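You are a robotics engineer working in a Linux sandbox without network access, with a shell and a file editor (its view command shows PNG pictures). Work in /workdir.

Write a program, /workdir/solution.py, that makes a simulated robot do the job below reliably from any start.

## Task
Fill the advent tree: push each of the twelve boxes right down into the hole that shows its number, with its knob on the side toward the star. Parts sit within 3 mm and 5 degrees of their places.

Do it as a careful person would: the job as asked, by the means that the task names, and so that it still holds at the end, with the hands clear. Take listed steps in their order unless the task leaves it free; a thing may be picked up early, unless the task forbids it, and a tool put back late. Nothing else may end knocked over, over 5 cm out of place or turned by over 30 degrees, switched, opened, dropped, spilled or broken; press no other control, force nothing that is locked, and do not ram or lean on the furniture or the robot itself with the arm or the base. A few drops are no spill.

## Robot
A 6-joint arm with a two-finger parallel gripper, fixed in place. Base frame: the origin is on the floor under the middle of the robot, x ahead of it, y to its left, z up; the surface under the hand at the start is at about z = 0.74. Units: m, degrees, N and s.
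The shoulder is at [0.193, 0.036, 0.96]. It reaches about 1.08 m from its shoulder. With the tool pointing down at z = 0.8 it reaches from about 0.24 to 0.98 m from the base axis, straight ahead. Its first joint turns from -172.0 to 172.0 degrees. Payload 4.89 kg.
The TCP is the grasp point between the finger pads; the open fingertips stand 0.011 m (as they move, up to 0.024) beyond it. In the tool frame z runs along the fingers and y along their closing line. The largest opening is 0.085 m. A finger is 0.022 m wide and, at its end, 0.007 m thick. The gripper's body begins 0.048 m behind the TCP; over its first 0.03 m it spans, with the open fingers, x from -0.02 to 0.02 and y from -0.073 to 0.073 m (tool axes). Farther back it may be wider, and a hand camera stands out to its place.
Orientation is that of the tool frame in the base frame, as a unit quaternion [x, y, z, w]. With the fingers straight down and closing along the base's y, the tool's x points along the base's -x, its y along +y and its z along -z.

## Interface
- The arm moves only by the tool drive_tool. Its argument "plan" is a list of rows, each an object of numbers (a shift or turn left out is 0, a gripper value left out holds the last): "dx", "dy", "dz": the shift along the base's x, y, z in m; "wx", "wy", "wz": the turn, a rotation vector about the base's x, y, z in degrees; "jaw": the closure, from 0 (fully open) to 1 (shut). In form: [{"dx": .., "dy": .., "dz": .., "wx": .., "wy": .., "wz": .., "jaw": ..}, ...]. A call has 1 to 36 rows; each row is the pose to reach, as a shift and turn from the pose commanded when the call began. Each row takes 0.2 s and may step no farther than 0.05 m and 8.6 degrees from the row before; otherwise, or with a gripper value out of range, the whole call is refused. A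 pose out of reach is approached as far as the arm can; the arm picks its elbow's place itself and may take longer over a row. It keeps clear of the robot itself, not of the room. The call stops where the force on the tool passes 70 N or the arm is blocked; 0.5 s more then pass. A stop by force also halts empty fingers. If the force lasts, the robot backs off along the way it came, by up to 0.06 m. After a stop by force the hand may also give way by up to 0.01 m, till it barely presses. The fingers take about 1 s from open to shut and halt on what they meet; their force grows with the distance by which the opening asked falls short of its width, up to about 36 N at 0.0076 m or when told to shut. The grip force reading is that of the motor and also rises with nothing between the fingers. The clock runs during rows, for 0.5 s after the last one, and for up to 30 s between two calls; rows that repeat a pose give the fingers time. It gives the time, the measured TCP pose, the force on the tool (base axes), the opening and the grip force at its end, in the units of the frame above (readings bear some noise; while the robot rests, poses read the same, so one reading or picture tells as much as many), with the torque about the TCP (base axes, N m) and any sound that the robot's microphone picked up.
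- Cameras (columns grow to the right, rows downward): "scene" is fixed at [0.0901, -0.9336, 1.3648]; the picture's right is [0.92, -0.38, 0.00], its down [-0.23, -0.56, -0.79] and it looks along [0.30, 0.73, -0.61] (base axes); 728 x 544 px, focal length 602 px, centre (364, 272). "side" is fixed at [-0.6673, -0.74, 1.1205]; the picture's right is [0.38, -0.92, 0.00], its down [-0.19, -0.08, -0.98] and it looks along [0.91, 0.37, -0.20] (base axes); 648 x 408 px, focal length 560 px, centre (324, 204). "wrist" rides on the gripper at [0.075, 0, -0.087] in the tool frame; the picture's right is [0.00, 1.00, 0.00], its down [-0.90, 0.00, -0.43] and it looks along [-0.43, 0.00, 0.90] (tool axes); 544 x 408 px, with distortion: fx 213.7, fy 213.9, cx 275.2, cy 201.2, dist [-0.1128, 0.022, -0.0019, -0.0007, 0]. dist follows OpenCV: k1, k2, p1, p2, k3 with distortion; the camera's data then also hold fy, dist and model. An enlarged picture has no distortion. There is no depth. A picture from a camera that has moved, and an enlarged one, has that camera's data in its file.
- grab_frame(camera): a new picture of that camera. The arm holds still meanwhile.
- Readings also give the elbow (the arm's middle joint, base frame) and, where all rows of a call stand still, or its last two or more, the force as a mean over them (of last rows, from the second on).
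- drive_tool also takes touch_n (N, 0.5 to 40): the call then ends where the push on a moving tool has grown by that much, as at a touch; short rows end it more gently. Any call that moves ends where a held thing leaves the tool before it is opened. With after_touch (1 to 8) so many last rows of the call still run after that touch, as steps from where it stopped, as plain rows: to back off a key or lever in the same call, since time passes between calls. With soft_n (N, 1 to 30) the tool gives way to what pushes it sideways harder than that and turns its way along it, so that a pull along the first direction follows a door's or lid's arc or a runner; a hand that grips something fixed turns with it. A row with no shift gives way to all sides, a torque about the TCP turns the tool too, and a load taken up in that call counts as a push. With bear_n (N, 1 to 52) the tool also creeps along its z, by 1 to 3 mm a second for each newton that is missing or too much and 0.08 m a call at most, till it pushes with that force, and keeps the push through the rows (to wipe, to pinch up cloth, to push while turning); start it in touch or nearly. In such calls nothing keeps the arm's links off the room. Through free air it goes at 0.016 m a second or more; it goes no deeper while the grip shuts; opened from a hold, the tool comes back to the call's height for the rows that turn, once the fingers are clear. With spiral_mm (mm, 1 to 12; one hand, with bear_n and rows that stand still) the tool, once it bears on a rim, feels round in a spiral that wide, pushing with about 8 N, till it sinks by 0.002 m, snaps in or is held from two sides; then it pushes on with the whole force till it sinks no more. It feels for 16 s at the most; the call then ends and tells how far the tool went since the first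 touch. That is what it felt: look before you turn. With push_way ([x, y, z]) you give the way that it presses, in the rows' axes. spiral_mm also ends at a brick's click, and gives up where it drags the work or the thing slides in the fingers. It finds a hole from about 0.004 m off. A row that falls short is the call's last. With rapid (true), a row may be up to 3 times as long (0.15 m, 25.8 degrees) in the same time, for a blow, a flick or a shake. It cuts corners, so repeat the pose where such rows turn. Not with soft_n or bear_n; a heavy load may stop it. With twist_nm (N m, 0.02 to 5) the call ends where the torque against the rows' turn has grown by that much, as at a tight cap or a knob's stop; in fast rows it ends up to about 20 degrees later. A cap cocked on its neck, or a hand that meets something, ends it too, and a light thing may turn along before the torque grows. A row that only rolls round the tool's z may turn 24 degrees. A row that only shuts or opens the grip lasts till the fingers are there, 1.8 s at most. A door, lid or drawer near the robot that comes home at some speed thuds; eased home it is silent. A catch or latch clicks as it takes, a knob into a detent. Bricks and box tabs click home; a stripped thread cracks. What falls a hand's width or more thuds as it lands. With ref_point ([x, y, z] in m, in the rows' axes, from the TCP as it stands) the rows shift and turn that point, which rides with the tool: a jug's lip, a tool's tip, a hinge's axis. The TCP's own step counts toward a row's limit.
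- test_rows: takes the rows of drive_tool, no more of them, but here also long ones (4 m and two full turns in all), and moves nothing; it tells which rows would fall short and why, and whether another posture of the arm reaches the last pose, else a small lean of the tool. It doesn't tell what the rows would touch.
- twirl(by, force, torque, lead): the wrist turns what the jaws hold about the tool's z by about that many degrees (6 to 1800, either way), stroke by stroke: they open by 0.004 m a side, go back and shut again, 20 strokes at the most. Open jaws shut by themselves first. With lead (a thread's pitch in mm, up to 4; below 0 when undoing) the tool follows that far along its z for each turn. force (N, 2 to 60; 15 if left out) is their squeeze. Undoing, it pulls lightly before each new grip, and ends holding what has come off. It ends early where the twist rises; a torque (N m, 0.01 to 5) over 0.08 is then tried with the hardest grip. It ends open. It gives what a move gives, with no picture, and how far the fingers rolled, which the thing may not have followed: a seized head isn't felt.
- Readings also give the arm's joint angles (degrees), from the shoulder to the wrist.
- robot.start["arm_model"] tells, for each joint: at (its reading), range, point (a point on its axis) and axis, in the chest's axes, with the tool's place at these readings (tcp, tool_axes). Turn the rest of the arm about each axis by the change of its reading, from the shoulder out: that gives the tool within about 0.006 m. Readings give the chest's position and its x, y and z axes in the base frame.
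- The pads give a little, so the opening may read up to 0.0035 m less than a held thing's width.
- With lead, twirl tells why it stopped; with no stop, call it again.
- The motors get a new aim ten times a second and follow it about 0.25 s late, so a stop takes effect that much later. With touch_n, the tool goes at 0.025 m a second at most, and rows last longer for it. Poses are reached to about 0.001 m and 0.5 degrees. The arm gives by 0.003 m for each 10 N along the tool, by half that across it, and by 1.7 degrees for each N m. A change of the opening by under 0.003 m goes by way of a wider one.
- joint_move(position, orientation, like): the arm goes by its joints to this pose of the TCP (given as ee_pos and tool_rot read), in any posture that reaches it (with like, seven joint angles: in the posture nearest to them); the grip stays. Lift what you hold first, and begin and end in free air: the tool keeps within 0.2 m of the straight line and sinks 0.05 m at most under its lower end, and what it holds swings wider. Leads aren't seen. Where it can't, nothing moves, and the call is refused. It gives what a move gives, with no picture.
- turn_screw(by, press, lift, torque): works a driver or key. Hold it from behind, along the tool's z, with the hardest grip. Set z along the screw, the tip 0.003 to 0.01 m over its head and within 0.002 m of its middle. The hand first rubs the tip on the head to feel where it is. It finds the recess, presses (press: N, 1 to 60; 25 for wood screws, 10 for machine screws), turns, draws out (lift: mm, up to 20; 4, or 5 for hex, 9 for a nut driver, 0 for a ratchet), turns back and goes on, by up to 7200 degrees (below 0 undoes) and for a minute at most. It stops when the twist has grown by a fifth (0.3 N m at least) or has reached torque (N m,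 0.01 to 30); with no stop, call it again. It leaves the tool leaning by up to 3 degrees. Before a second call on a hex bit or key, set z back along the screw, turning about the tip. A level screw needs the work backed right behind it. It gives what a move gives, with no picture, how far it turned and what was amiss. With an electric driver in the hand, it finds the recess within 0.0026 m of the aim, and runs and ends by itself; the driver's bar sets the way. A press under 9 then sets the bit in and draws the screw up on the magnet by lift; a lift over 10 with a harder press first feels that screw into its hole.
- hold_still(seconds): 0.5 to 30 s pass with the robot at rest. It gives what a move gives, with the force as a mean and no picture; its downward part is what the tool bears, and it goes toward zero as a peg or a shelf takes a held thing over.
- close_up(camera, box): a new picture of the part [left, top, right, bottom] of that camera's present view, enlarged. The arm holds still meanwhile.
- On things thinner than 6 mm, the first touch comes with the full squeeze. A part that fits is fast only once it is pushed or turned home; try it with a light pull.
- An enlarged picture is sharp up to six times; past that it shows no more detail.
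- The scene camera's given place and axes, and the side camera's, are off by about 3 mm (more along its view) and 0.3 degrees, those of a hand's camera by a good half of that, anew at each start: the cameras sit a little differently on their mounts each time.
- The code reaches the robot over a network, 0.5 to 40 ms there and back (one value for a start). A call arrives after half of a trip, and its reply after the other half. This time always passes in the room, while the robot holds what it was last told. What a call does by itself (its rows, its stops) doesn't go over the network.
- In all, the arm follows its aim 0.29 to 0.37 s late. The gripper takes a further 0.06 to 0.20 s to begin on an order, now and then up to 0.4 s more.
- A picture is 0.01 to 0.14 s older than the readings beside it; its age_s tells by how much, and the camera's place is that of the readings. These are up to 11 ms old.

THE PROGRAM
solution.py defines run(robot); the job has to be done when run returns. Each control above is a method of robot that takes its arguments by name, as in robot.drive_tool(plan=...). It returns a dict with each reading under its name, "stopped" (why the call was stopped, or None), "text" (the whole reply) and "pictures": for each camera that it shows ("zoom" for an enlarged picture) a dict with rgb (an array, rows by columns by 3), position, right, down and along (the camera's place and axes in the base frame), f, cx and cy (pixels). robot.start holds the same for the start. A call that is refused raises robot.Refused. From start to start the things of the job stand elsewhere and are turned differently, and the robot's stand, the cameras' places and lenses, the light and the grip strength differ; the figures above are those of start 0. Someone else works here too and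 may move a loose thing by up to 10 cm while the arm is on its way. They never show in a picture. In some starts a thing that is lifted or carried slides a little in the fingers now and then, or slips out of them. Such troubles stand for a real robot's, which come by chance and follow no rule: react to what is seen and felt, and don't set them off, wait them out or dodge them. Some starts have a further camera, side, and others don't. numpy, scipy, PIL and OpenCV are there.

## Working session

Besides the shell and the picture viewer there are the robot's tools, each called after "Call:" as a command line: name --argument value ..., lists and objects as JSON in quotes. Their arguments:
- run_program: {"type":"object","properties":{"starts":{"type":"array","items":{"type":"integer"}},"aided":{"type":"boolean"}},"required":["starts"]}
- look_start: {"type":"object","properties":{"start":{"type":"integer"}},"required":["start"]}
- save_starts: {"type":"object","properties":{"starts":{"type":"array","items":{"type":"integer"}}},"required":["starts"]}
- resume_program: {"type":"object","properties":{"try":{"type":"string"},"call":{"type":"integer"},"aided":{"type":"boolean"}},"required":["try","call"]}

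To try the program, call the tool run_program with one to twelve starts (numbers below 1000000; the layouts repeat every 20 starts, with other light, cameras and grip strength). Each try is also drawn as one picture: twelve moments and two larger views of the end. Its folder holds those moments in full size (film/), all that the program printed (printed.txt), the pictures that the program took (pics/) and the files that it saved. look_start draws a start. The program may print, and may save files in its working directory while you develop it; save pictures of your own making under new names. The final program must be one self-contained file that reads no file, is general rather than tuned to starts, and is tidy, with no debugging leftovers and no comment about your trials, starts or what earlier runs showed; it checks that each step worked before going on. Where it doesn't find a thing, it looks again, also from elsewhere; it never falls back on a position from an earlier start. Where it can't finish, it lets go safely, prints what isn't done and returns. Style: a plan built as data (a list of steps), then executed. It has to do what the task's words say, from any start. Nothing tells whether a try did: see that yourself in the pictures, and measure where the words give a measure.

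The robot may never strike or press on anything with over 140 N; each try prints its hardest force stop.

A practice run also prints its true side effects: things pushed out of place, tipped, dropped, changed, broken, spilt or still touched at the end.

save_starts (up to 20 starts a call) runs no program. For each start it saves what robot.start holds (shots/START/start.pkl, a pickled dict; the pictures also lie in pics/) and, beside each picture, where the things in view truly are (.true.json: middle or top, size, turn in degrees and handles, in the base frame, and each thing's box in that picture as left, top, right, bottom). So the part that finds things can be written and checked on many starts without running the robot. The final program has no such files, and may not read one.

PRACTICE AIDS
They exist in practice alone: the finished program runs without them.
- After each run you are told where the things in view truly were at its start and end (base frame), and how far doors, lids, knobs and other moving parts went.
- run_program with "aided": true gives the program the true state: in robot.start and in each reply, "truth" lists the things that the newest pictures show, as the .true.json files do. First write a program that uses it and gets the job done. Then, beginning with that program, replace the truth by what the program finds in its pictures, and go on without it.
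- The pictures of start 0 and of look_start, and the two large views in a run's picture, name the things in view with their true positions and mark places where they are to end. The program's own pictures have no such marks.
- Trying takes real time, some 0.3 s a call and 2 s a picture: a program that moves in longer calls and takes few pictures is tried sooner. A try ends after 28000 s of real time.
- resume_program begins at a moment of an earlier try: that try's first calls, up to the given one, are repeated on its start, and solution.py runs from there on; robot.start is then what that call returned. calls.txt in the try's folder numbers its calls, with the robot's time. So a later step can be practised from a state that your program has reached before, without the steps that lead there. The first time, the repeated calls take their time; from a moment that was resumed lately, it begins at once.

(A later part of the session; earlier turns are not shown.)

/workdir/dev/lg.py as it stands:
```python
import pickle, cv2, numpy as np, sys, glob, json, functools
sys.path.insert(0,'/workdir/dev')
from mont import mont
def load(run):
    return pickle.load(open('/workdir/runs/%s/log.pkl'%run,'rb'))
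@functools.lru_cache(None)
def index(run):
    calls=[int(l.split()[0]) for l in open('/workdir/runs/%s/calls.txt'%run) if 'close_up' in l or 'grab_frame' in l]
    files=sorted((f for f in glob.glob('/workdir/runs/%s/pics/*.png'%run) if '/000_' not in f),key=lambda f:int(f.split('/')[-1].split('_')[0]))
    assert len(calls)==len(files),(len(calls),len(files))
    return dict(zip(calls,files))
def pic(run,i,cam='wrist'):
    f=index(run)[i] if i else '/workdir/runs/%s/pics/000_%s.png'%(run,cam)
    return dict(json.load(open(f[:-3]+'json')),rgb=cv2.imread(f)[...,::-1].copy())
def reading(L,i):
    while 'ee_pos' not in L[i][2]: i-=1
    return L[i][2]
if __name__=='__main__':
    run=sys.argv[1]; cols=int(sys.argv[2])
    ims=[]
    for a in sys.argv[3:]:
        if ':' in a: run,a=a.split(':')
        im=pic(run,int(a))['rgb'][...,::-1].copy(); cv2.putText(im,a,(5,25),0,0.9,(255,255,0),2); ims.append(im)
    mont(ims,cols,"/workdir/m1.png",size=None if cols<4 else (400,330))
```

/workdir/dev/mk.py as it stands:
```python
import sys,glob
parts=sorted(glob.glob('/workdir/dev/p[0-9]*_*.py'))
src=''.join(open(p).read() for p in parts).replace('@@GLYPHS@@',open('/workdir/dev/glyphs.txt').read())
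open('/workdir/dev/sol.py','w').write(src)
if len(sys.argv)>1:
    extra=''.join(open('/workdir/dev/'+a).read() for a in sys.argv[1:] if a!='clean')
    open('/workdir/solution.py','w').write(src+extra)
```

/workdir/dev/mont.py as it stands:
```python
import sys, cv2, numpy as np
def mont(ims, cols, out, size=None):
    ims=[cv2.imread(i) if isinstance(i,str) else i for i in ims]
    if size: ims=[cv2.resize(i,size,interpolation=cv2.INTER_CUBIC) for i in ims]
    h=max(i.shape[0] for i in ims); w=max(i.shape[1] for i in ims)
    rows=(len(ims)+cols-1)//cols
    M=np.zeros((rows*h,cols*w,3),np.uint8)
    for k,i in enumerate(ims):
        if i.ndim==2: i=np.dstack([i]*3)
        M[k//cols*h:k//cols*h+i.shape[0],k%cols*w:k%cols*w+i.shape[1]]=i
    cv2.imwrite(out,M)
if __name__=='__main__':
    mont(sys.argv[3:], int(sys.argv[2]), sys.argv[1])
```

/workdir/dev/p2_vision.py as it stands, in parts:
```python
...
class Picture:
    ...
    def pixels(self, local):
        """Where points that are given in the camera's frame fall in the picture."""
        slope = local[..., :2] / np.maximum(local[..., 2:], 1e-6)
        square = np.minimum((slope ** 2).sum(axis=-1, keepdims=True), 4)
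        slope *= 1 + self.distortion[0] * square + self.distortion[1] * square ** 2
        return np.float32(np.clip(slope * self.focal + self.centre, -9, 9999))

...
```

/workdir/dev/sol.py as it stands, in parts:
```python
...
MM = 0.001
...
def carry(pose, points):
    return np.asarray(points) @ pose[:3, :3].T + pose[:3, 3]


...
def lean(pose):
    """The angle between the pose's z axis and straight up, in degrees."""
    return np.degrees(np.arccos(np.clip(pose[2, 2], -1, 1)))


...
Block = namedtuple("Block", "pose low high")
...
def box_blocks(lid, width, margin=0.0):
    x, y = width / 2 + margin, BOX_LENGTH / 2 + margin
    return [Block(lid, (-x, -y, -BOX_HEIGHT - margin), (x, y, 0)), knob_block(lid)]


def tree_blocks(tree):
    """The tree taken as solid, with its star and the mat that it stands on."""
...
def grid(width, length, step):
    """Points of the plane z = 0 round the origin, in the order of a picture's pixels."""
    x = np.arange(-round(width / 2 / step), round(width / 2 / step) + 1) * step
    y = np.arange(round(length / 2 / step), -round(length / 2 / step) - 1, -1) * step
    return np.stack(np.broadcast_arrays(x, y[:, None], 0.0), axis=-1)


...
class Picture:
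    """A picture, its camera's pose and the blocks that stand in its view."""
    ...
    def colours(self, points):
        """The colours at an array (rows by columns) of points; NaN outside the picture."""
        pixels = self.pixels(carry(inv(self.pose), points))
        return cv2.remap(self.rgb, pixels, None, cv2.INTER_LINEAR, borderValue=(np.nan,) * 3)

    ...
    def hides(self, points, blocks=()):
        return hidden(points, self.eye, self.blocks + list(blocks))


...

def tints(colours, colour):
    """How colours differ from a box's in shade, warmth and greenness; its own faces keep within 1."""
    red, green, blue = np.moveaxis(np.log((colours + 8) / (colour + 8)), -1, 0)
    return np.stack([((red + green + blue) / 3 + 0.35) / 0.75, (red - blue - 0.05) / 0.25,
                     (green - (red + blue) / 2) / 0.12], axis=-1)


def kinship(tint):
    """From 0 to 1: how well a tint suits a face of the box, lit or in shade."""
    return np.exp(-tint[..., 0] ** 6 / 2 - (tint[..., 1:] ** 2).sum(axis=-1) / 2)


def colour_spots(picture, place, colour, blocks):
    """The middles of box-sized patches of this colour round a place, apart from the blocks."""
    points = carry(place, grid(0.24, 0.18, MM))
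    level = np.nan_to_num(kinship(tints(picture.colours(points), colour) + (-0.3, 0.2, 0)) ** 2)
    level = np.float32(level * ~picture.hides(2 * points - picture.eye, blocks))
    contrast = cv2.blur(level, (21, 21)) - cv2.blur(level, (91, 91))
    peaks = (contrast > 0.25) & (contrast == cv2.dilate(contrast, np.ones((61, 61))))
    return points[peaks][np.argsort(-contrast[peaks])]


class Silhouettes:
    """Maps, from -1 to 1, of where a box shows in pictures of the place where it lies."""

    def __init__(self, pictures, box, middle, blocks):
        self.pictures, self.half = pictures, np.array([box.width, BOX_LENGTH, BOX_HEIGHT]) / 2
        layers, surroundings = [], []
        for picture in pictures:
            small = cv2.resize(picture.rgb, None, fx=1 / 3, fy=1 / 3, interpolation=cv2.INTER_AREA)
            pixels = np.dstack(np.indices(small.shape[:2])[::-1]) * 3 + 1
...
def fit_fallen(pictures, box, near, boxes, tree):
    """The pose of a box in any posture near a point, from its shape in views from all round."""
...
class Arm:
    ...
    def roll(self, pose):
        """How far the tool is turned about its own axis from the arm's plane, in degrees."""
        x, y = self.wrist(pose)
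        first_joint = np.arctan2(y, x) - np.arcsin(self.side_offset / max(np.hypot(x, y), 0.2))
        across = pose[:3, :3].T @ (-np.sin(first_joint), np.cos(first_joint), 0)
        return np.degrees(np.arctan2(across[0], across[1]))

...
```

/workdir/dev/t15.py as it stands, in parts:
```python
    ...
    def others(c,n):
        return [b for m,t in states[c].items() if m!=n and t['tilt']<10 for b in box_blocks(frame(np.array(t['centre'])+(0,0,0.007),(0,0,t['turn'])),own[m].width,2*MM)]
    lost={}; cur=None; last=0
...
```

```bash
cd /workdir/dev; sed -i "s/t\['turn'\]/t['yaw']/" t15.py; python3 t15.py /tmp/rec1.pkl 010_start25 010_start26 010_start28
python3 - <<'E'
s=open('p2b_shape.py').read()
a=s.index('def tints('); b=s.index('def kinship(')
s=s[:a]+'''def hues(colours):
    """Colours as shade, warmth and greenness, in which a change of light is a mere shift."""
    red, green, blue = np.moveaxis(np.log(colours + 8), -1, 0)
    return np.stack([(red + green + blue) / 3, red - blue, green - (red + blue) / 2], axis=-1)


def tints(colours, colour):
    """How colours differ from that of a box's lid; those of its faces, lit or in shade, keep within 1."""
    spread = (0.75, 0.2, 0.1) + abs(hues(colour)) * (0, 0.2, 0.25)
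    return (hues(colours) - hues(colour) - (-0.35, 0.05, 0)) / spread


'''+s[b:]
a=s.index('def colour_spots('); b=s.index('class Silhouettes')
s=s[:a]+'''def colour_spots(picture, place, colour, blocks):
    """The middles of box-sized patches of this colour round a place, apart from the blocks."""
    points = carry(place, grid(0.28, 0.22, 2 * MM))
    level = kinship(tints(picture.colours(points), colour) + (-0.3, 0.2, 0))
    seen = np.isfinite(level)
    level = cv2.blur(np.float32(np.where(seen, level * ~picture.hides(2 * points - picture.eye, blocks), 0)), (9, 9))
    beside = np.pad(np.where(seen, level, 1), 22, constant_values=1)
    ring = [np.roll(beside, np.int32(22 * np.array([np.cos(angle), np.sin(angle)])), (0, 1))[22:-22, 22:-22]
            for angle in np.radians(range(0, 360, 30))]
    contrast = cv2.blur(np.float32(level - np.sort(ring, axis=0)[-5]), (5, 5))
    peaks = (contrast > 0.1) & (contrast == cv2.dilate(contrast, np.ones((31, 31))))
    return points[peaks][np.argsort(-contrast[peaks])], -np.sort(-contrast[peaks])


'''+s[b:]
open('p2b_shape.py','w').write(s)
E
python3 mk.py
cat > t16.py <<'E'
from lg import *
from sol import *
np.set_printoptions(suppress=True,precision=2,linewidth=200)
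spots,studies=pickle.load(open('/tmp/rec1.pkl','rb'))
load=functools.lru_cache(None)(load)
def picture(run,c):
    e=[e for e in load(run)[1] if e[0]=='pic' and e[1]==c][0]
    return Picture(pic(run,c),e[2],[Block(*b) for b in e[3]])
if __name__=='__main__':
  pos=[];neg={}
  for s in spots:
    p=picture(s['run'],s['c']); pts,q=colour_spots(p,s['place'],s['own'].colour,s['others'])
    t=np.array(s['truth']['centre']); t[2]+=0.01; t=p.eye+(t-p.eye)*(0.787-p.eye[2])/(t[2]-p.eye[2])
    d=norm(pts[:,:2]-t[:2],axis=1); loc=carry(inv(s['place']),t)
    if abs(loc[0])<0.1 and abs(loc[1])<0.07 and s['truth']['tilt']>45: pos.append((s['run'][-2:],s['c'],s['n'],round(float(q[d<0.03].max(initial=0)),2)))
    neg.setdefault((s['run'][-2:],s['n']),[]).extend(q[d>0.04].round(2).tolist())
  print(sorted(pos,key=lambda x:x[3]))
  for k,v in neg.items():
    if v: print(k,sum((s['run'][-2:],s['n'])==k for s in spots),len(v),sorted(v)[::-1][:14])
E
python3 t16.py
```

```text
259 109
[('26', 310, 6, 0.27), ('26', 406, 7, 0.31), ('25', 883, 9, 0.36), ('25', 1121, 9, 0.4), ('26', 308, 6, 0.41), ('28', 106, 2, 0.48), ('25', 644, 8, 0.51), ('25', 233, 3, 0.53), ('25', 560, 7, 0.54), ('25', 274, 3, 0.55), ('28', 1121, 11, 0.57), ('25', 247, 3, 0.58), ('26', 525, 9, 0.58), ('26', 378, 7, 0.59), ('25', 127, 1, 0.61), ('25', 706, 9, 0.61), ('26', 469, 8, 0.61), ('28', 275, 5, 0.62), ('25', 306, 3, 0.64), ('26', 296, 6, 0.65), ('28', 983, 9, 0.66), ('28', 1239, 6, 0.67), ('28', 370, 6, 0.69), ('28', 304, 5, 0.7), ('28', 480, 6, 0.7), ('28', 1349, 6, 0.7), ('26', 312, 6, 0.77), ('25', 1364, 10, 0.83), ('26', 233, 5, 0.85), ('26', 585, 10, 0.86), ('25', 1430, 11, 0.87), ('25', 479, 6, 0.89), ('25', 1458, 11, 0.89), ('28', 1061, 10, 0.9), ('26', 674, 12, 0.94), ('26', 169, 4, 0.95)]
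('25', 2) 1 3 [0.12999999523162842, 0.10999999940395355, 0.10000000149011612]
('25', 3) 6 8 [0.4099999964237213, 0.4099999964237213, 0.4000000059604645, 0.3100000023841858, 0.2800000011920929, 0.1899999976158142, 0.11999999731779099, 0.10999999940395355]
('25', 4) 1 2 [0.3199999928474426, 0.10999999940395355]
('25', 7) 3 2 [0.15000000596046448, 0.11999999731779099]
('25', 9) 50 66 [0.4399999976158142, 0.4399999976158142, 0.4399999976158142, 0.4300000071525574, 0.4099999964237213, 0.4000000059604645, 0.38999998569488525, 0.3799999952316284, 0.3799999952316284, 0.3799999952316284, 0.3700000047683716, 0.36000001430511475, 0.36000001430511475, 0.3199999928474426]
('25', 10) 2 3 [0.5899999737739563, 0.4699999988079071, 0.10999999940395355]
('25', 12) 5 11 [0.7200000286102295, 0.5899999737739563, 0.5600000023841858, 0.5400000214576721, 0.5199999809265137, 0.5, 0.4300000071525574, 0.27000001072883606, 0.23999999463558197, 0.2199999988079071, 0.11999999731779099]
('26', 4) 2 4 [0.30000001192092896, 0.18000000715255737, 0.1599999964237213, 0.11999999731779099]
('26', 5) 2 1 [0.11999999731779099]
('26', 7) 3 1 [0.1899999976158142]
('26', 8) 2 1 [0.11999999731779099]
('26', 9) 2 1 [0.10999999940395355]
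('26', 10) 2 3 [0.550000011920929, 0.46000000834465027, 0.36000001430511475]
('26', 12) 2 3 [0.5099999904632568, 0.4000000059604645, 0.11999999731779099]
('28', 2) 2 2 [0.12999999523162842, 0.10999999940395355]
('28', 4) 1 4 [0.2800000011920929, 0.2199999988079071, 0.20000000298023224, 0.10999999940395355]
('28', 5) 3 4 [0.14000000059604645, 0.10999999940395355, 0.10000000149011612, 0.10000000149011612]
('28', 6) 100 14 [0.9300000071525574, 0.9300000071525574, 0.8700000047683716, 0.8600000143051147, 0.8500000238418579, 0.8399999737739563, 0.8399999737739563, 0.8199999928474426, 0.7900000214576721, 0.7900000214576721, 0.6499999761581421, 0.6200000047683716, 0.5099999904632568, 0.4000000059604645]
('28', 7) 27 40 [0.41999998688697815, 0.38999998569488525, 0.36000001430511475, 0.3499999940395355, 0.3199999928474426, 0.3100000023841858, 0.2800000011920929, 0.27000001072883606, 0.25999999046325684, 0.25999999046325684, 0.25999999046325684, 0.25, 0.25, 0.23999999463558197]
('28', 8) 1 3 [0.14000000059604645, 0.10999999940395355, 0.10999999940395355]
('28', 9) 2 2 [0.2199999988079071, 0.11999999731779099]
('28', 10) 2 4 [0.6000000238418579, 0.46000000834465027, 0.3700000047683716, 0.12999999523162842]
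('28', 11) 2 1 [0.4699999988079071]
('28', 12) 1 2 [0.41999998688697815, 0.25]
```

```bash
cd /workdir/dev; cat > t17.py <<'E'
from t16 import *
import sol
neg=[]
for i,s in enumerate(studies):
    t=np.array(s['truth']['centre']); real=norm(t[:2]-s['near'][:2])<0.04
    if not real and (i%3 or len(sys.argv)>1): continue
    ps=[picture(s['run'],c) for c in s['calls']]
    f=fit_fallen(ps,s['own'],s['near'],s['others'],tree_blocks(s['tree']))
    if real: print(i,s['run'][-2:],s['n'],s['calls'][-1],'q %.2f'%f.support,'lean %.0f/%d'%(lean(f.pose),s['truth']['tilt']),((carry(f.pose,(0,0,-0.007))-t)*1000).round(1),sol._SIGNS[:3],flush=True)
    else: neg.append((round(float(f.support),2),s['n'],i))
print(sorted(neg)[::-1][:12])
E
python3 t17.py; grep -n "studied\|shape q\|hole:\|TRUTH 7" ../runs/010_start28/printed.txt | grep -A12 "box 7 into" | cut -c1-110 | head -8;  grep -n "studied 7\|TRUTH 7" ../runs/010_start28/printed.txt | tail -4
```

```text
0 25 1 146 q 0.84 lean 90/90 [0.4 0.3 1.7] [(0.058, 0.97), (0.058, 0.42), (0.011, 0.95)]
1 25 3 244 q 0.84 lean 150/149 [-0.6 -0.4  1.5] [(0.015, 0.0), (0.001, 0.25), (0.001, 0.22)]
2 25 3 258 q 0.81 lean 151/149 [-0.7 -0.2 -0.5] [(0.015, 0.0), (0.002, 0.28), (0.002, 0.26)]
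3 25 3 285 q 0.89 lean 143/140 [ 0.7 -0.1  0.5] [(0.015, 0.0), (0.001, 0.36), (0.001, 0.34)]
4 25 3 317 q 0.89 lean 91/90 [0.2 0.3 1.5] [(0.097, 0.27), (0.097, 0.23), (0.078, 0.65)]
6 25 6 498 q 0.91 lean 90/90 [0.1 0.8 1.6] [(0.096, 0.91), (0.096, 0.56), (0.095, 0.98)]
7 25 7 571 q 0.81 lean 81/80 [0.6 0.6 1.9] [(0.051, 0.69), (0.051, 0.44), (0.009, 0.2)]
8 25 8 655 q 0.75 lean 91/90 [0.2 0.8 1.7] [(0.138, 1.0), (0.138, 0.71), (0.127, 0.48)]
9 25 9 717 q 0.42 lean 60/90 [ 4.   4.2 -2.1] [(0.043, 0.47), (0.043, 0.2), (0.04, 0.34)]
58 25 11 1441 q 1.08 lean 149/149 [ 0.  -0.2  1.2] [(0.015, 0.0), (0.006, 0.12), (0.005, 0.18)]
59 25 11 1469 q 0.98 lean 90/90 [0.2 0.5 1.7] [(0.111, 0.74), (0.111, 0.66), (0.1, 0.99)]
60 25 12 1531 q 0.73 lean 89/90 [0.6 0.2 0.6] [(0.21, 0.34), (0.21, 0.3), (0.152, 0.99)]
61 25 9 1591 q 0.63 lean 90/90 [1.5 0.7 0.6] [(0.11, 0.15), (0.11, 0.05), (0.109, 0.48)]
62 25 9 1616 q 0.69 lean 89/90 [0.5 0.5 0.1] [(0.107, 0.45), (0.107, 0.42), (0.107, 0.35)]
63 26 4 180 q 0.92 lean 90/90 [-0.6  1.   0. ] [(0.183, 1.0), (0.183, 0.77), (0.174, 0.26)]
64 26 6 323 q 0.93 lean 90/90 [-0.   0.8  0.9] [(0.118, 0.63), (0.118, 0.61), (0.115, 0.98)]
65 26 7 389 q 1.11 lean 153/149 [ 0.   1.4 -0.7] [(0.015, 0.0), (0.003, 0.02), (0.003, 0.01)]
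66 26 7 417 q 0.87 lean 91/90 [-0.3  0.9  0. ] [(0.034, 0.49), (0.034, 0.33), (0.008, 0.54)]
67 26 12 685 q 0.91 lean 90/90 [0.4 0.7 0.3] [(0.177, 0.31), (0.177, 0.3), (0.139, 0.97)]
68 28 2 117 q 0.85 lean 90/90 [0.3 1.  1.8] [(0.083, 0.46), (0.083, 0.44), (0.068, 0.99)]
69 28 5 286 q 0.92 lean 148/148 [-0.2  0.2 -0.5] [(0.015, 0.0), (0.006, 0.44), (0.006, 0.41)]
70 28 5 315 q 0.96 lean 90/90 [0.9 0.5 0.7] [(0.088, 1.0), (0.088, 0.46), (0.01, 0.17)]
101 28 9 994 q 0.73 lean 89/90 [0.4 0.8 2.6] [(0.105, 0.67), (0.105, 0.31), (0.103, 0.47)]
102 28 11 1132 q 0.88 lean 90/90 [0.3 1.  2. ] [(0.092, 0.51), (0.092, 0.42), (0.089, 0.97)]
[(0.3, 9, 15), (0.21, 7, 87), (0.19, 9, 24), (0.15, 9, 33), (0.15, 7, 99), (0.15, 7, 84), (0.14, 9, 48), (0.14, 7, 90), (0.13, 7, 96), (0.13, 6, 108), (0.12, 9, 45), (0.12, 9, 42)]
158:put box 7 into its hole: INDUCED DROP
166:#565 shape q 0.18 [(0.015, 0.0)]
167:TRUTH 7 [([0.592, -0.348, 0.81], 36)]
168:#565 studied 7 [ 588. -246.  788.] False l1 [ 592. -346.  842.] s0.95
169:#576 shape q 0.03 [(0.015, 0.0)]
170:TRUTH 7 [([0.592, -0.348, 0.81], 36)]
171:#576 studied 7 [ 506. -158.  788.] False l1 [ 592. -346.  842.] s0.95
172:#587 shape q 0.05 [(0.015, 0.0)]
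264:TRUTH 7 [([0.592, -0.348, 0.81], 36)]
265:#850 studied 7 [1075. -179.  788.] False l1 [ 592. -346.  842.] s0.95
267:TRUTH 7 [([0.592, -0.348, 0.81], 36)]
268:#863 studied 7 [ 999. -162.  788.] False l1 [ 592. -346.  842.] s0.95
```

```bash
cd /workdir/dev; sed -n 158,165p ../runs/010_start28/printed.txt | cut -c1-250; sed -n 269,274p ../runs/010_start28/printed.txt | cut -c1-250; cat > t18.py <<'E'
from t16 import *
def draw(im,p,pose,w,sc):
    for blk in box_blocks(pose,w):
        c=np.array(list(product(*zip(blk.low,blk.high)))); px=p.pixels(carry(inv(p.pose),carry(blk.pose,c)))*sc
        for a in range(8):
            for b in (1,2,4):
                if not a&b: cv2.line(im,tuple(map(int,px[a])),tuple(map(int,px[a|b])),(0,255,255),1)
def sheet(s):
    ps=[picture(s['run'],c) for c in s['calls']]
    f=fit_fallen(ps,s['own'],s['near'],s['others'],tree_blocks(s['tree'])); S=Silhouettes(ps,s['own'],s['near'],s['others']); rows=[]
    print(f.support,lean(f.pose))
    for kind in (0,1):
        ims=[]
        for p,m in zip(ps,S.maps):
            im=np.uint8(p.rgb[...,::-1]) if not kind else cv2.cvtColor(np.uint8(cv2.resize(m[1:-1,1:-1],p.rgb.shape[1::-1])*127+127),cv2.COLOR_GRAY2BGR)
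            sc=np.array([300,250])/im.shape[1::-1]; im=cv2.resize(im,(300,250),interpolation=cv2.INTER_AREA)
            if kind: draw(im,p,f.pose,s['own'].width,sc)
            ims.append(im)
        rows.append(np.hstack(ims))
    return np.vstack(rows)
if __name__=='__main__':
    top=sheet(studies[9])
    cs=[c for c in sorted(index('010_start28')) if c>545][:1]
    c0=[s['c'] for s in spots if s['run']=='010_start28' and s['n']==7]
    ims=[cv2.resize(pic('010_start28',c)['rgb'][...,::-1],(750,560)) for c in (c0[0],c0[-1])]; print(c0[0],c0[-1])
    cv2.imwrite('/workdir/m1.png',np.vstack([top,np.hstack(ims)]))
E
python3 t18.py
```

```text
put box 7 into its hole: INDUCED DROP
   #552 saw 1:[ 620. -400.  784.] l0 h-135 s0.98 4:[ 594. -303.  783.] l1 h-135 s0.79 5:[ 559. -340.  784.] l1 h-135 s0.69
   #554 saw 4:[ 595. -303.  785.] l1 h-135 s0.92
   #556 saw 4:[ 595. -304.  783.] l1 h-135 s0.84 5:[ 559. -340.  783.] l0 h-135 s0.89 7:[ 590. -345.  816.] l36 h-136 s0.87
   #558 saw 4:[ 595. -304.  783.] l0 h-135 s0.96
   #560 saw 4:[ 593. -305.  788.] l2 h-135 s0.96
   #562 saw 4:[ 594. -304.  784.] l0 h-135 s0.73
   #565 saw 4:[ 595. -304.  784.] l0 h-135 s0.96
   #865 saw 9:[ 764. -195.  777.] l0 h97 s0.97
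   #867 saw 1:[ 620. -400.  784.] l1 h-135 s0.98 7:[ 590. -344.  817.] l36 h-136 s0.98
#868 free grip on the fallen box 572 best 60.987 chosen 60.987 [ 595. -349.  817.] z [ 0.07 -0.07 -0.99] x [-0.69  0.72 -0.1 ] (0.056,)
#872 took 0.056 0.0563 phi 30
#873 free spot for the box 280 best 0.012 chosen 0.012 [ 458. -474.  774.] z [-0.25 -0.43 -0.87] x [-0.43 -0.75  0.5 ] ()
   #879 t=1672.6 stopped in row 5: TOUCH  F [-0.2, -0.7, 0.9] gap 0.0563 [0.4583, -0.4742, 0.7751]
0.4171386295009168 60.1121752822983
552 883
```

View /workdir/m1.png

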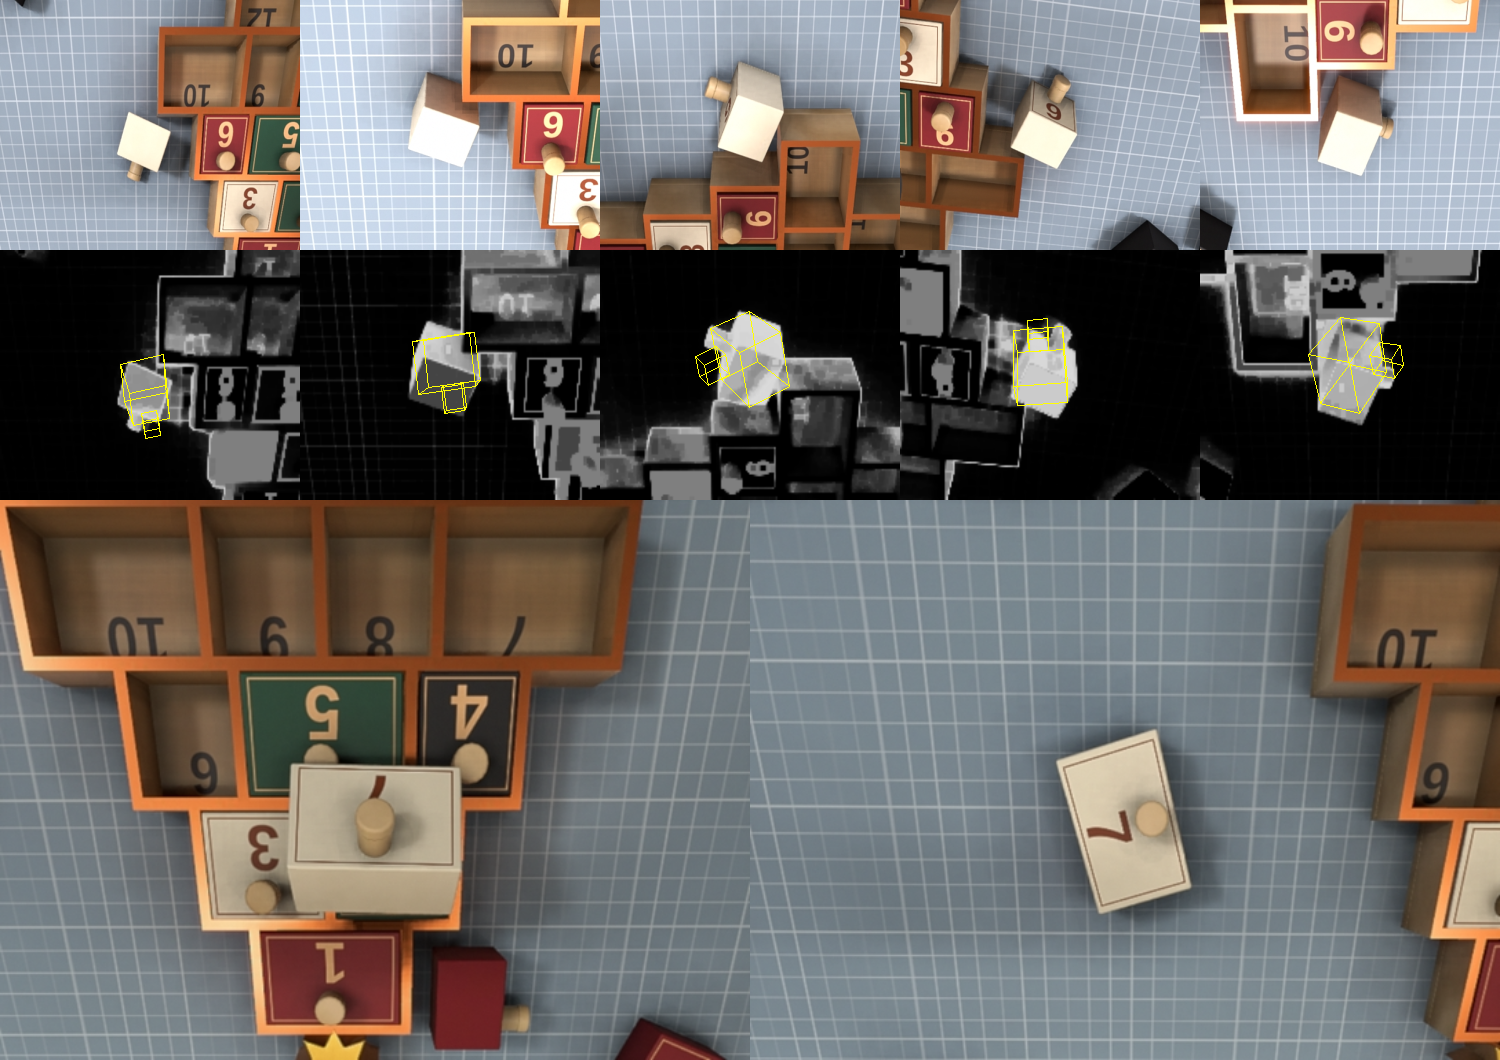

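```bash
cd /workdir/dev; grep -v " saw \| rel " ../runs/010_start25/printed.txt | sed -n '/box 3 into its hole: INDUCED/,/box 4 into its hole: INDUCED/p' | cut -c1-170; grep -v " saw \| rel " ../runs/010_start25/printed.txt | grep -B12 -A3 "shut to 0 mm" | cut -c1-170
```

```text
put box 3 into its hole: INDUCED DROP
#244 shape q 0.84 [(0.015, 0.0), (0.001, 0.23), (0.001, 0.2), (0.001, 0.17)]
TRUTH 3 [([0.634, -0.191, 0.765], 149)]
#244 studied 3 [ 634. -202.  787.] True l150 [ 633. -191.  766.] s0.00
put box 3 into its hole: there is no free grip on the fallen box within reach
#258 shape q 0.83 [(0.015, 0.0), (0.002, 0.26), (0.002, 0.24), (0.001, 0.28)]
TRUTH 3 [([0.634, -0.191, 0.765], 149)]
#258 studied 3 [ 642. -189.  787.] True l153 [ 633. -191.  764.] s0.00
#259 free grip on the fallen box 6 best -108.801 chosen -108.801 [ 623. -179.  794.] z [ 0.28 -0.43 -0.86] x [ 0.53  0.82 -0.23] (0.038,)
#263 took 0.038 0.0385 phi 160
#264 free spot for the box 282 best 0.012 chosen 0.012 [ 636. -238.  797.] z [ 0.5   0.28 -0.82] x [0.72 0.4  0.57] ()
   #270 t=488.6 stopped in row 5: TOUCH  F [0.5, 0.1, 1.1] gap 0.0385 [0.6366, -0.2378, 0.7976]
#272 set down
#285 shape q 0.89 [(0.015, 0.0), (0.001, 0.34), (0.001, 0.31), (0.001, 0.3)]
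TRUTH 3 [([0.659, -0.227, 0.768], 140)]
#285 studied 3 [ 667. -216.  787.] True l141 [ 660. -227.  769.] s0.00
#286 free grip on the fallen box 42 best -22.510 chosen -22.510 [ 662. -225.  787.] z [-0.44 -0.26 -0.86] x [ 0.78  0.36 -0.51] (0.038,)
#290 took 0.038 0.0387 phi 110
#296 free spot for the box 247 best 0.009 chosen 0.006 [611.  -7. 786.] z [ 0.29  0.5  -0.82] x [0.41 0.71 0.57] ()
   #302 t=570.0 stopped in row 4: TOUCH  F [1.1, -0.6, 1.1] gap 0.0377 [0.6104, -0.0077, 0.7922]
#304 set down
#317 shape q 0.85 [(0.095, 0.31), (0.095, 0.25), (0.08, 0.62), (0.08, 0.37)]
TRUTH 3 [([0.623, 0.013, 0.771], 90)]
#317 studied 3 [617.  11. 787.] True l91 [623.  14. 772.] s0.00
#318 free grip on the fallen box 182 best 27.655 chosen 27.655 [623.  15. 785.] z [-0.23 -0.46 -0.86] x [ 0.45  0.73 -0.51] (0.038,)
#322 took 0.038 0.0379 phi 60
#326 free spot for the box 241 best 0.009 chosen 0.008 [ 450. -414.  783.] z [-0.5  -0.29 -0.82] x [-0.71 -0.41  0.57] ()
   #333 t=649.9 stopped in row 6: TOUCH  F [0.6, -0.4, 1.1] gap 0.0379 [0.4494, -0.4138, 0.7831]
#335 set down
TRUTH 3 [([0.448, -0.415, 0.77], 0)]
#339 studied 3 [ 445. -406.  787.] True l0 [ 448. -415.  770.] s0.97
#341 free grip on the fallen box 1300 best 62.736 chosen 62.736 [ 448. -415.  777.] z [ 0.01 -0.   -1.  ] x [-0.51  0.86 -0.01] (0.044,)
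#345 took 0.044 0.0444 phi 0
#346 free spot for the box 250 best 0.010 chosen 0.010 [ 439. -377.  777.] z [-0. -0. -1.] x [-0.5   0.87 -0.  ] ()
   #352 t=697.4 stopped in row 6: TOUCH  F [0.3, -0.4, 1.9] gap 0.0444 [0.4385, -0.3761, 0.7771]
#354 set down
#367 shape q 0.16 [(0.015, 0.0)]
TRUTH 3 [([0.438, -0.376, 0.77], 0)]
#367 studied 3 [ 402. -287.  787.] False l0 [ 439. -376.  770.] s0.97
TRUTH 3 [([0.438, -0.376, 0.77], 0)]
#369 studied 3 [ 457. -306.  787.] True l0 [ 439. -376.  770.] s0.97
#376 picked 3 t 755.1 real 631 q6 -165.5 gap 0.0118 hand [ 3.06  0.07 -0.18 -0.02  0.49 13.4 ]
   #385 t=767.5 stopped in row 11: TOUCH  F [0.8, -0.1, 0.8] gap 0.0118 [0.5436, -0.2877, 0.809]
#395 picked 4 t 778.2 real 650 q6 -57.1 gap 0.0112 hand [-0.05 -0.89  0.64 -0.16  0.74  0.09]
put box 4 into its hole: INDUCED DROP
#448 picked 5 t 850.6 real 703 q6 6.1 gap 0.0113 hand [-0.33  0.93  0.54 -0.09 -0.32 -0.  ]
   #459 t=859.2 stopped in row 10: TOUCH  F [0.2, -0.4, 0.7] gap 0.0113 [0.5297, -0.2396, 0.8085]
#469 picked 6 t 870.4 real 721 q6 -97.7 gap 0.0114 hand [ 0.33 -0.14 -0.4  -0.27  1.37  0.14]
put box 6 into its hole: INDUCED DROP
#498 shape q 0.81 [(0.097, 0.92), (0.097, 0.57), (0.095, 1.0), (0.095, 0.78)]
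TRUTH 6 [([0.564, -0.362, 0.766], 90)]
#498 studied 6 [ 540. -365.  787.] True l91 [ 564. -361.  768.] s0.00
#499 free grip on the fallen box 152 best 15.005 chosen 15.005 [ 566. -368.  791.] z [-0.11  0.5  -0.86] x [-0.19  0.84  0.51] (0.038,)
#503 took 0.038 0.0381 phi 60
#504 free spot for the box 285 best 0.012 chosen 0.012 [ 397. -352.  792.] z [-0.29 -0.5  -0.82] x [ 0.41  0.71 -0.57] ()
   #510 t=979.1 stopped in row 6: TOUCH  F [-0.3, -1.3, 1.7] gap 0.0381 [0.3978, -0.352, 0.7914]
#512 set down
put box 6 into its hole: the fingers shut to 0 mm, not to 12 mm
#529 picked 6 t 1005.5 real 838 q6 -33.6 gap 0.0111 hand [-0.29 -0.07  0.39  0.02 -1.28 -0.36]
   #540 t=1014.8 stopped in row 10: TOUCH  F [-0.8, 0.5, 0.5] gap 0.0111 [0.4951, -0.2759, 0.8089]
#550 picked 7 t 1026.8 real 856 q6 118.9 gap 0.011 hand [-0.28  0.37  0.25  0.05  0.14  0.32]
```

```bash
cd /workdir/dev; python3 - <<'E'
from lg import *
L,E=load('010_start25')
print(L[340][2]['text'], reading(L,339)['joint angles'], len(L[340][1]['plan']))
for run in ('010_start25','010_start26','010_start28'):
    L2,_=load(run)
    print(run,[ (i,l[2]['text'][18:130]) for i,l in enumerate(L2) if l[0]=='test_rows' and 'fall short' in l[2]['text']][:8])
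for i in range(513,524):
    l=L[i]; r=l[2]; print(i,l[0],r.get('t'),r.get('ee_pos'),r.get('finger_gap'),[(t['centre'],t['yaw']) for t in r.get('truth',[]) if 'six' in t['name']], r['stopped'])
E
grep -n "#51[3-9]\|#52[0-3]" ../runs/010_start25/printed.txt | cut -c1-150
```

```text
would fall short: row 5 (row 5: joint 6 at its end (1 is at the shoulder); short by 0.003 m and 20.0 degrees; another posture of the arm reaches the last pose) [-58.5, 23.2, 0.0, 92.5, 115.6, 90.0, -13.6] 5
010_start25 [(291, 'row 7 (row 7: joint 6 at its end (1 is at the shoulder); short by 0.006 m and 78.0 degrees; another posture of t'), (292, 'row 7, 8, 9 (row 7: joint 6 at its end (1 is at the shoulder); short by 0.008 m and 107.0 degrees; another postu'), (293, 'row 7, 8, 9 (row 7: joint 6 at its end (1 is at the shoulder); short by 0.008 m and 105.0 degrees; another postu'), (294, 'row 6 (row 6: joint 6 at its end (1 is at the shoulder); short by 0.015 m and 110.0 degrees; another posture of '), (295, 'row 7, 8 (row 7: joint 6 at its end (1 is at the shoulder); short by 0.011 m and 103.0 degrees; another posture '), (323, 'row 8 (row 8: joint 6 at its end (1 is at the shoulder); short by 0.012 m and 76.0 degrees; another posture of t'), (324, 'row 8, 9 (row 8: joint 6 at its end (1 is at the shoulder); short by 0.009 m and 70.0 degrees; another posture o'), (325, 'row 8, 9 (row 8: joint 6 at its end (1 is at the shoulder); short by 0.008 m and 68.0 degrees; another posture o')]
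010_start26 [(250, 'row 7, 8 (row 7: joint 6 at its end (1 is at the shoulder); short by 0.009 m and 92.0 degrees; another posture o'), (251, 'row 7, 8, 9 (row 7: joint 6 at its end (1 is at the shoulder); short by 0.007 m and 91.0 degrees; another postur')]
010_start28 [(123, 'row 7, 8 (row 7: joint 6 at its end (1 is at the shoulder); short by 0.009 m and 110.0 degrees; another posture '), (124, 'row 7 (row 7: joint 6 at its end (1 is at the shoulder); short by 0.011 m and 110.0 degrees; another posture of '), (293, 'row 7 (row 7: joint 6 at its end (1 is at the shoulder); short by 0.007 m and 75.0 degrees; another posture of t'), (321, 'row 7 (row 7: joint 6 at its end (1 is at the shoulder); short by 0.007 m and 76.0 degrees; another posture of t')]
513 drive_tool 986.1 [0.4392, -0.4233, 0.97] 0.0525 [([0.393, -0.361, 0.77], -120.0)] None
514 close_up None None None [([0.393, -0.361, 0.77], -120.0)] None
515 test_rows None None None [([0.393, -0.361, 0.77], -120.0)] None
516 drive_tool 989.6 [0.4019, -0.3653, 0.8542] 0.0267 [([0.393, -0.361, 0.77], -120.0)] None
517 close_up None None None [([0.393, -0.361, 0.77], -120.0)] None
518 drive_tool 992.7 [0.4011, -0.3651, 0.8035] 0.0267 [([0.418, -0.429, 0.77], -120.0)] None
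519 drive_tool 994.0 [0.4011, -0.365, 0.8035] 0.0001 [([0.418, -0.429, 0.77], -120.0)] None
520 drive_tool 995.2 [0.4011, -0.365, 0.8035] 0.0268 [([0.418, -0.429, 0.77], -120.0)] None
521 drive_tool 996.7 [0.401, -0.3646, 0.863] 0.0268 [([0.418, -0.429, 0.77], -120.0)] None
522 drive_tool 998.3 [0.4469, -0.4142, 0.9682] 0.0268 [([0.418, -0.429, 0.77], -120.0)] None
523 close_up None None None [([0.418, -0.429, 0.77], -120.0)] None
174:   #514 saw 6:[ 394. -361.  777.] l0 h-120 s0.97
176:   #523 saw 6:[ 419. -429.  777.] l0 h-120 s0.97
```

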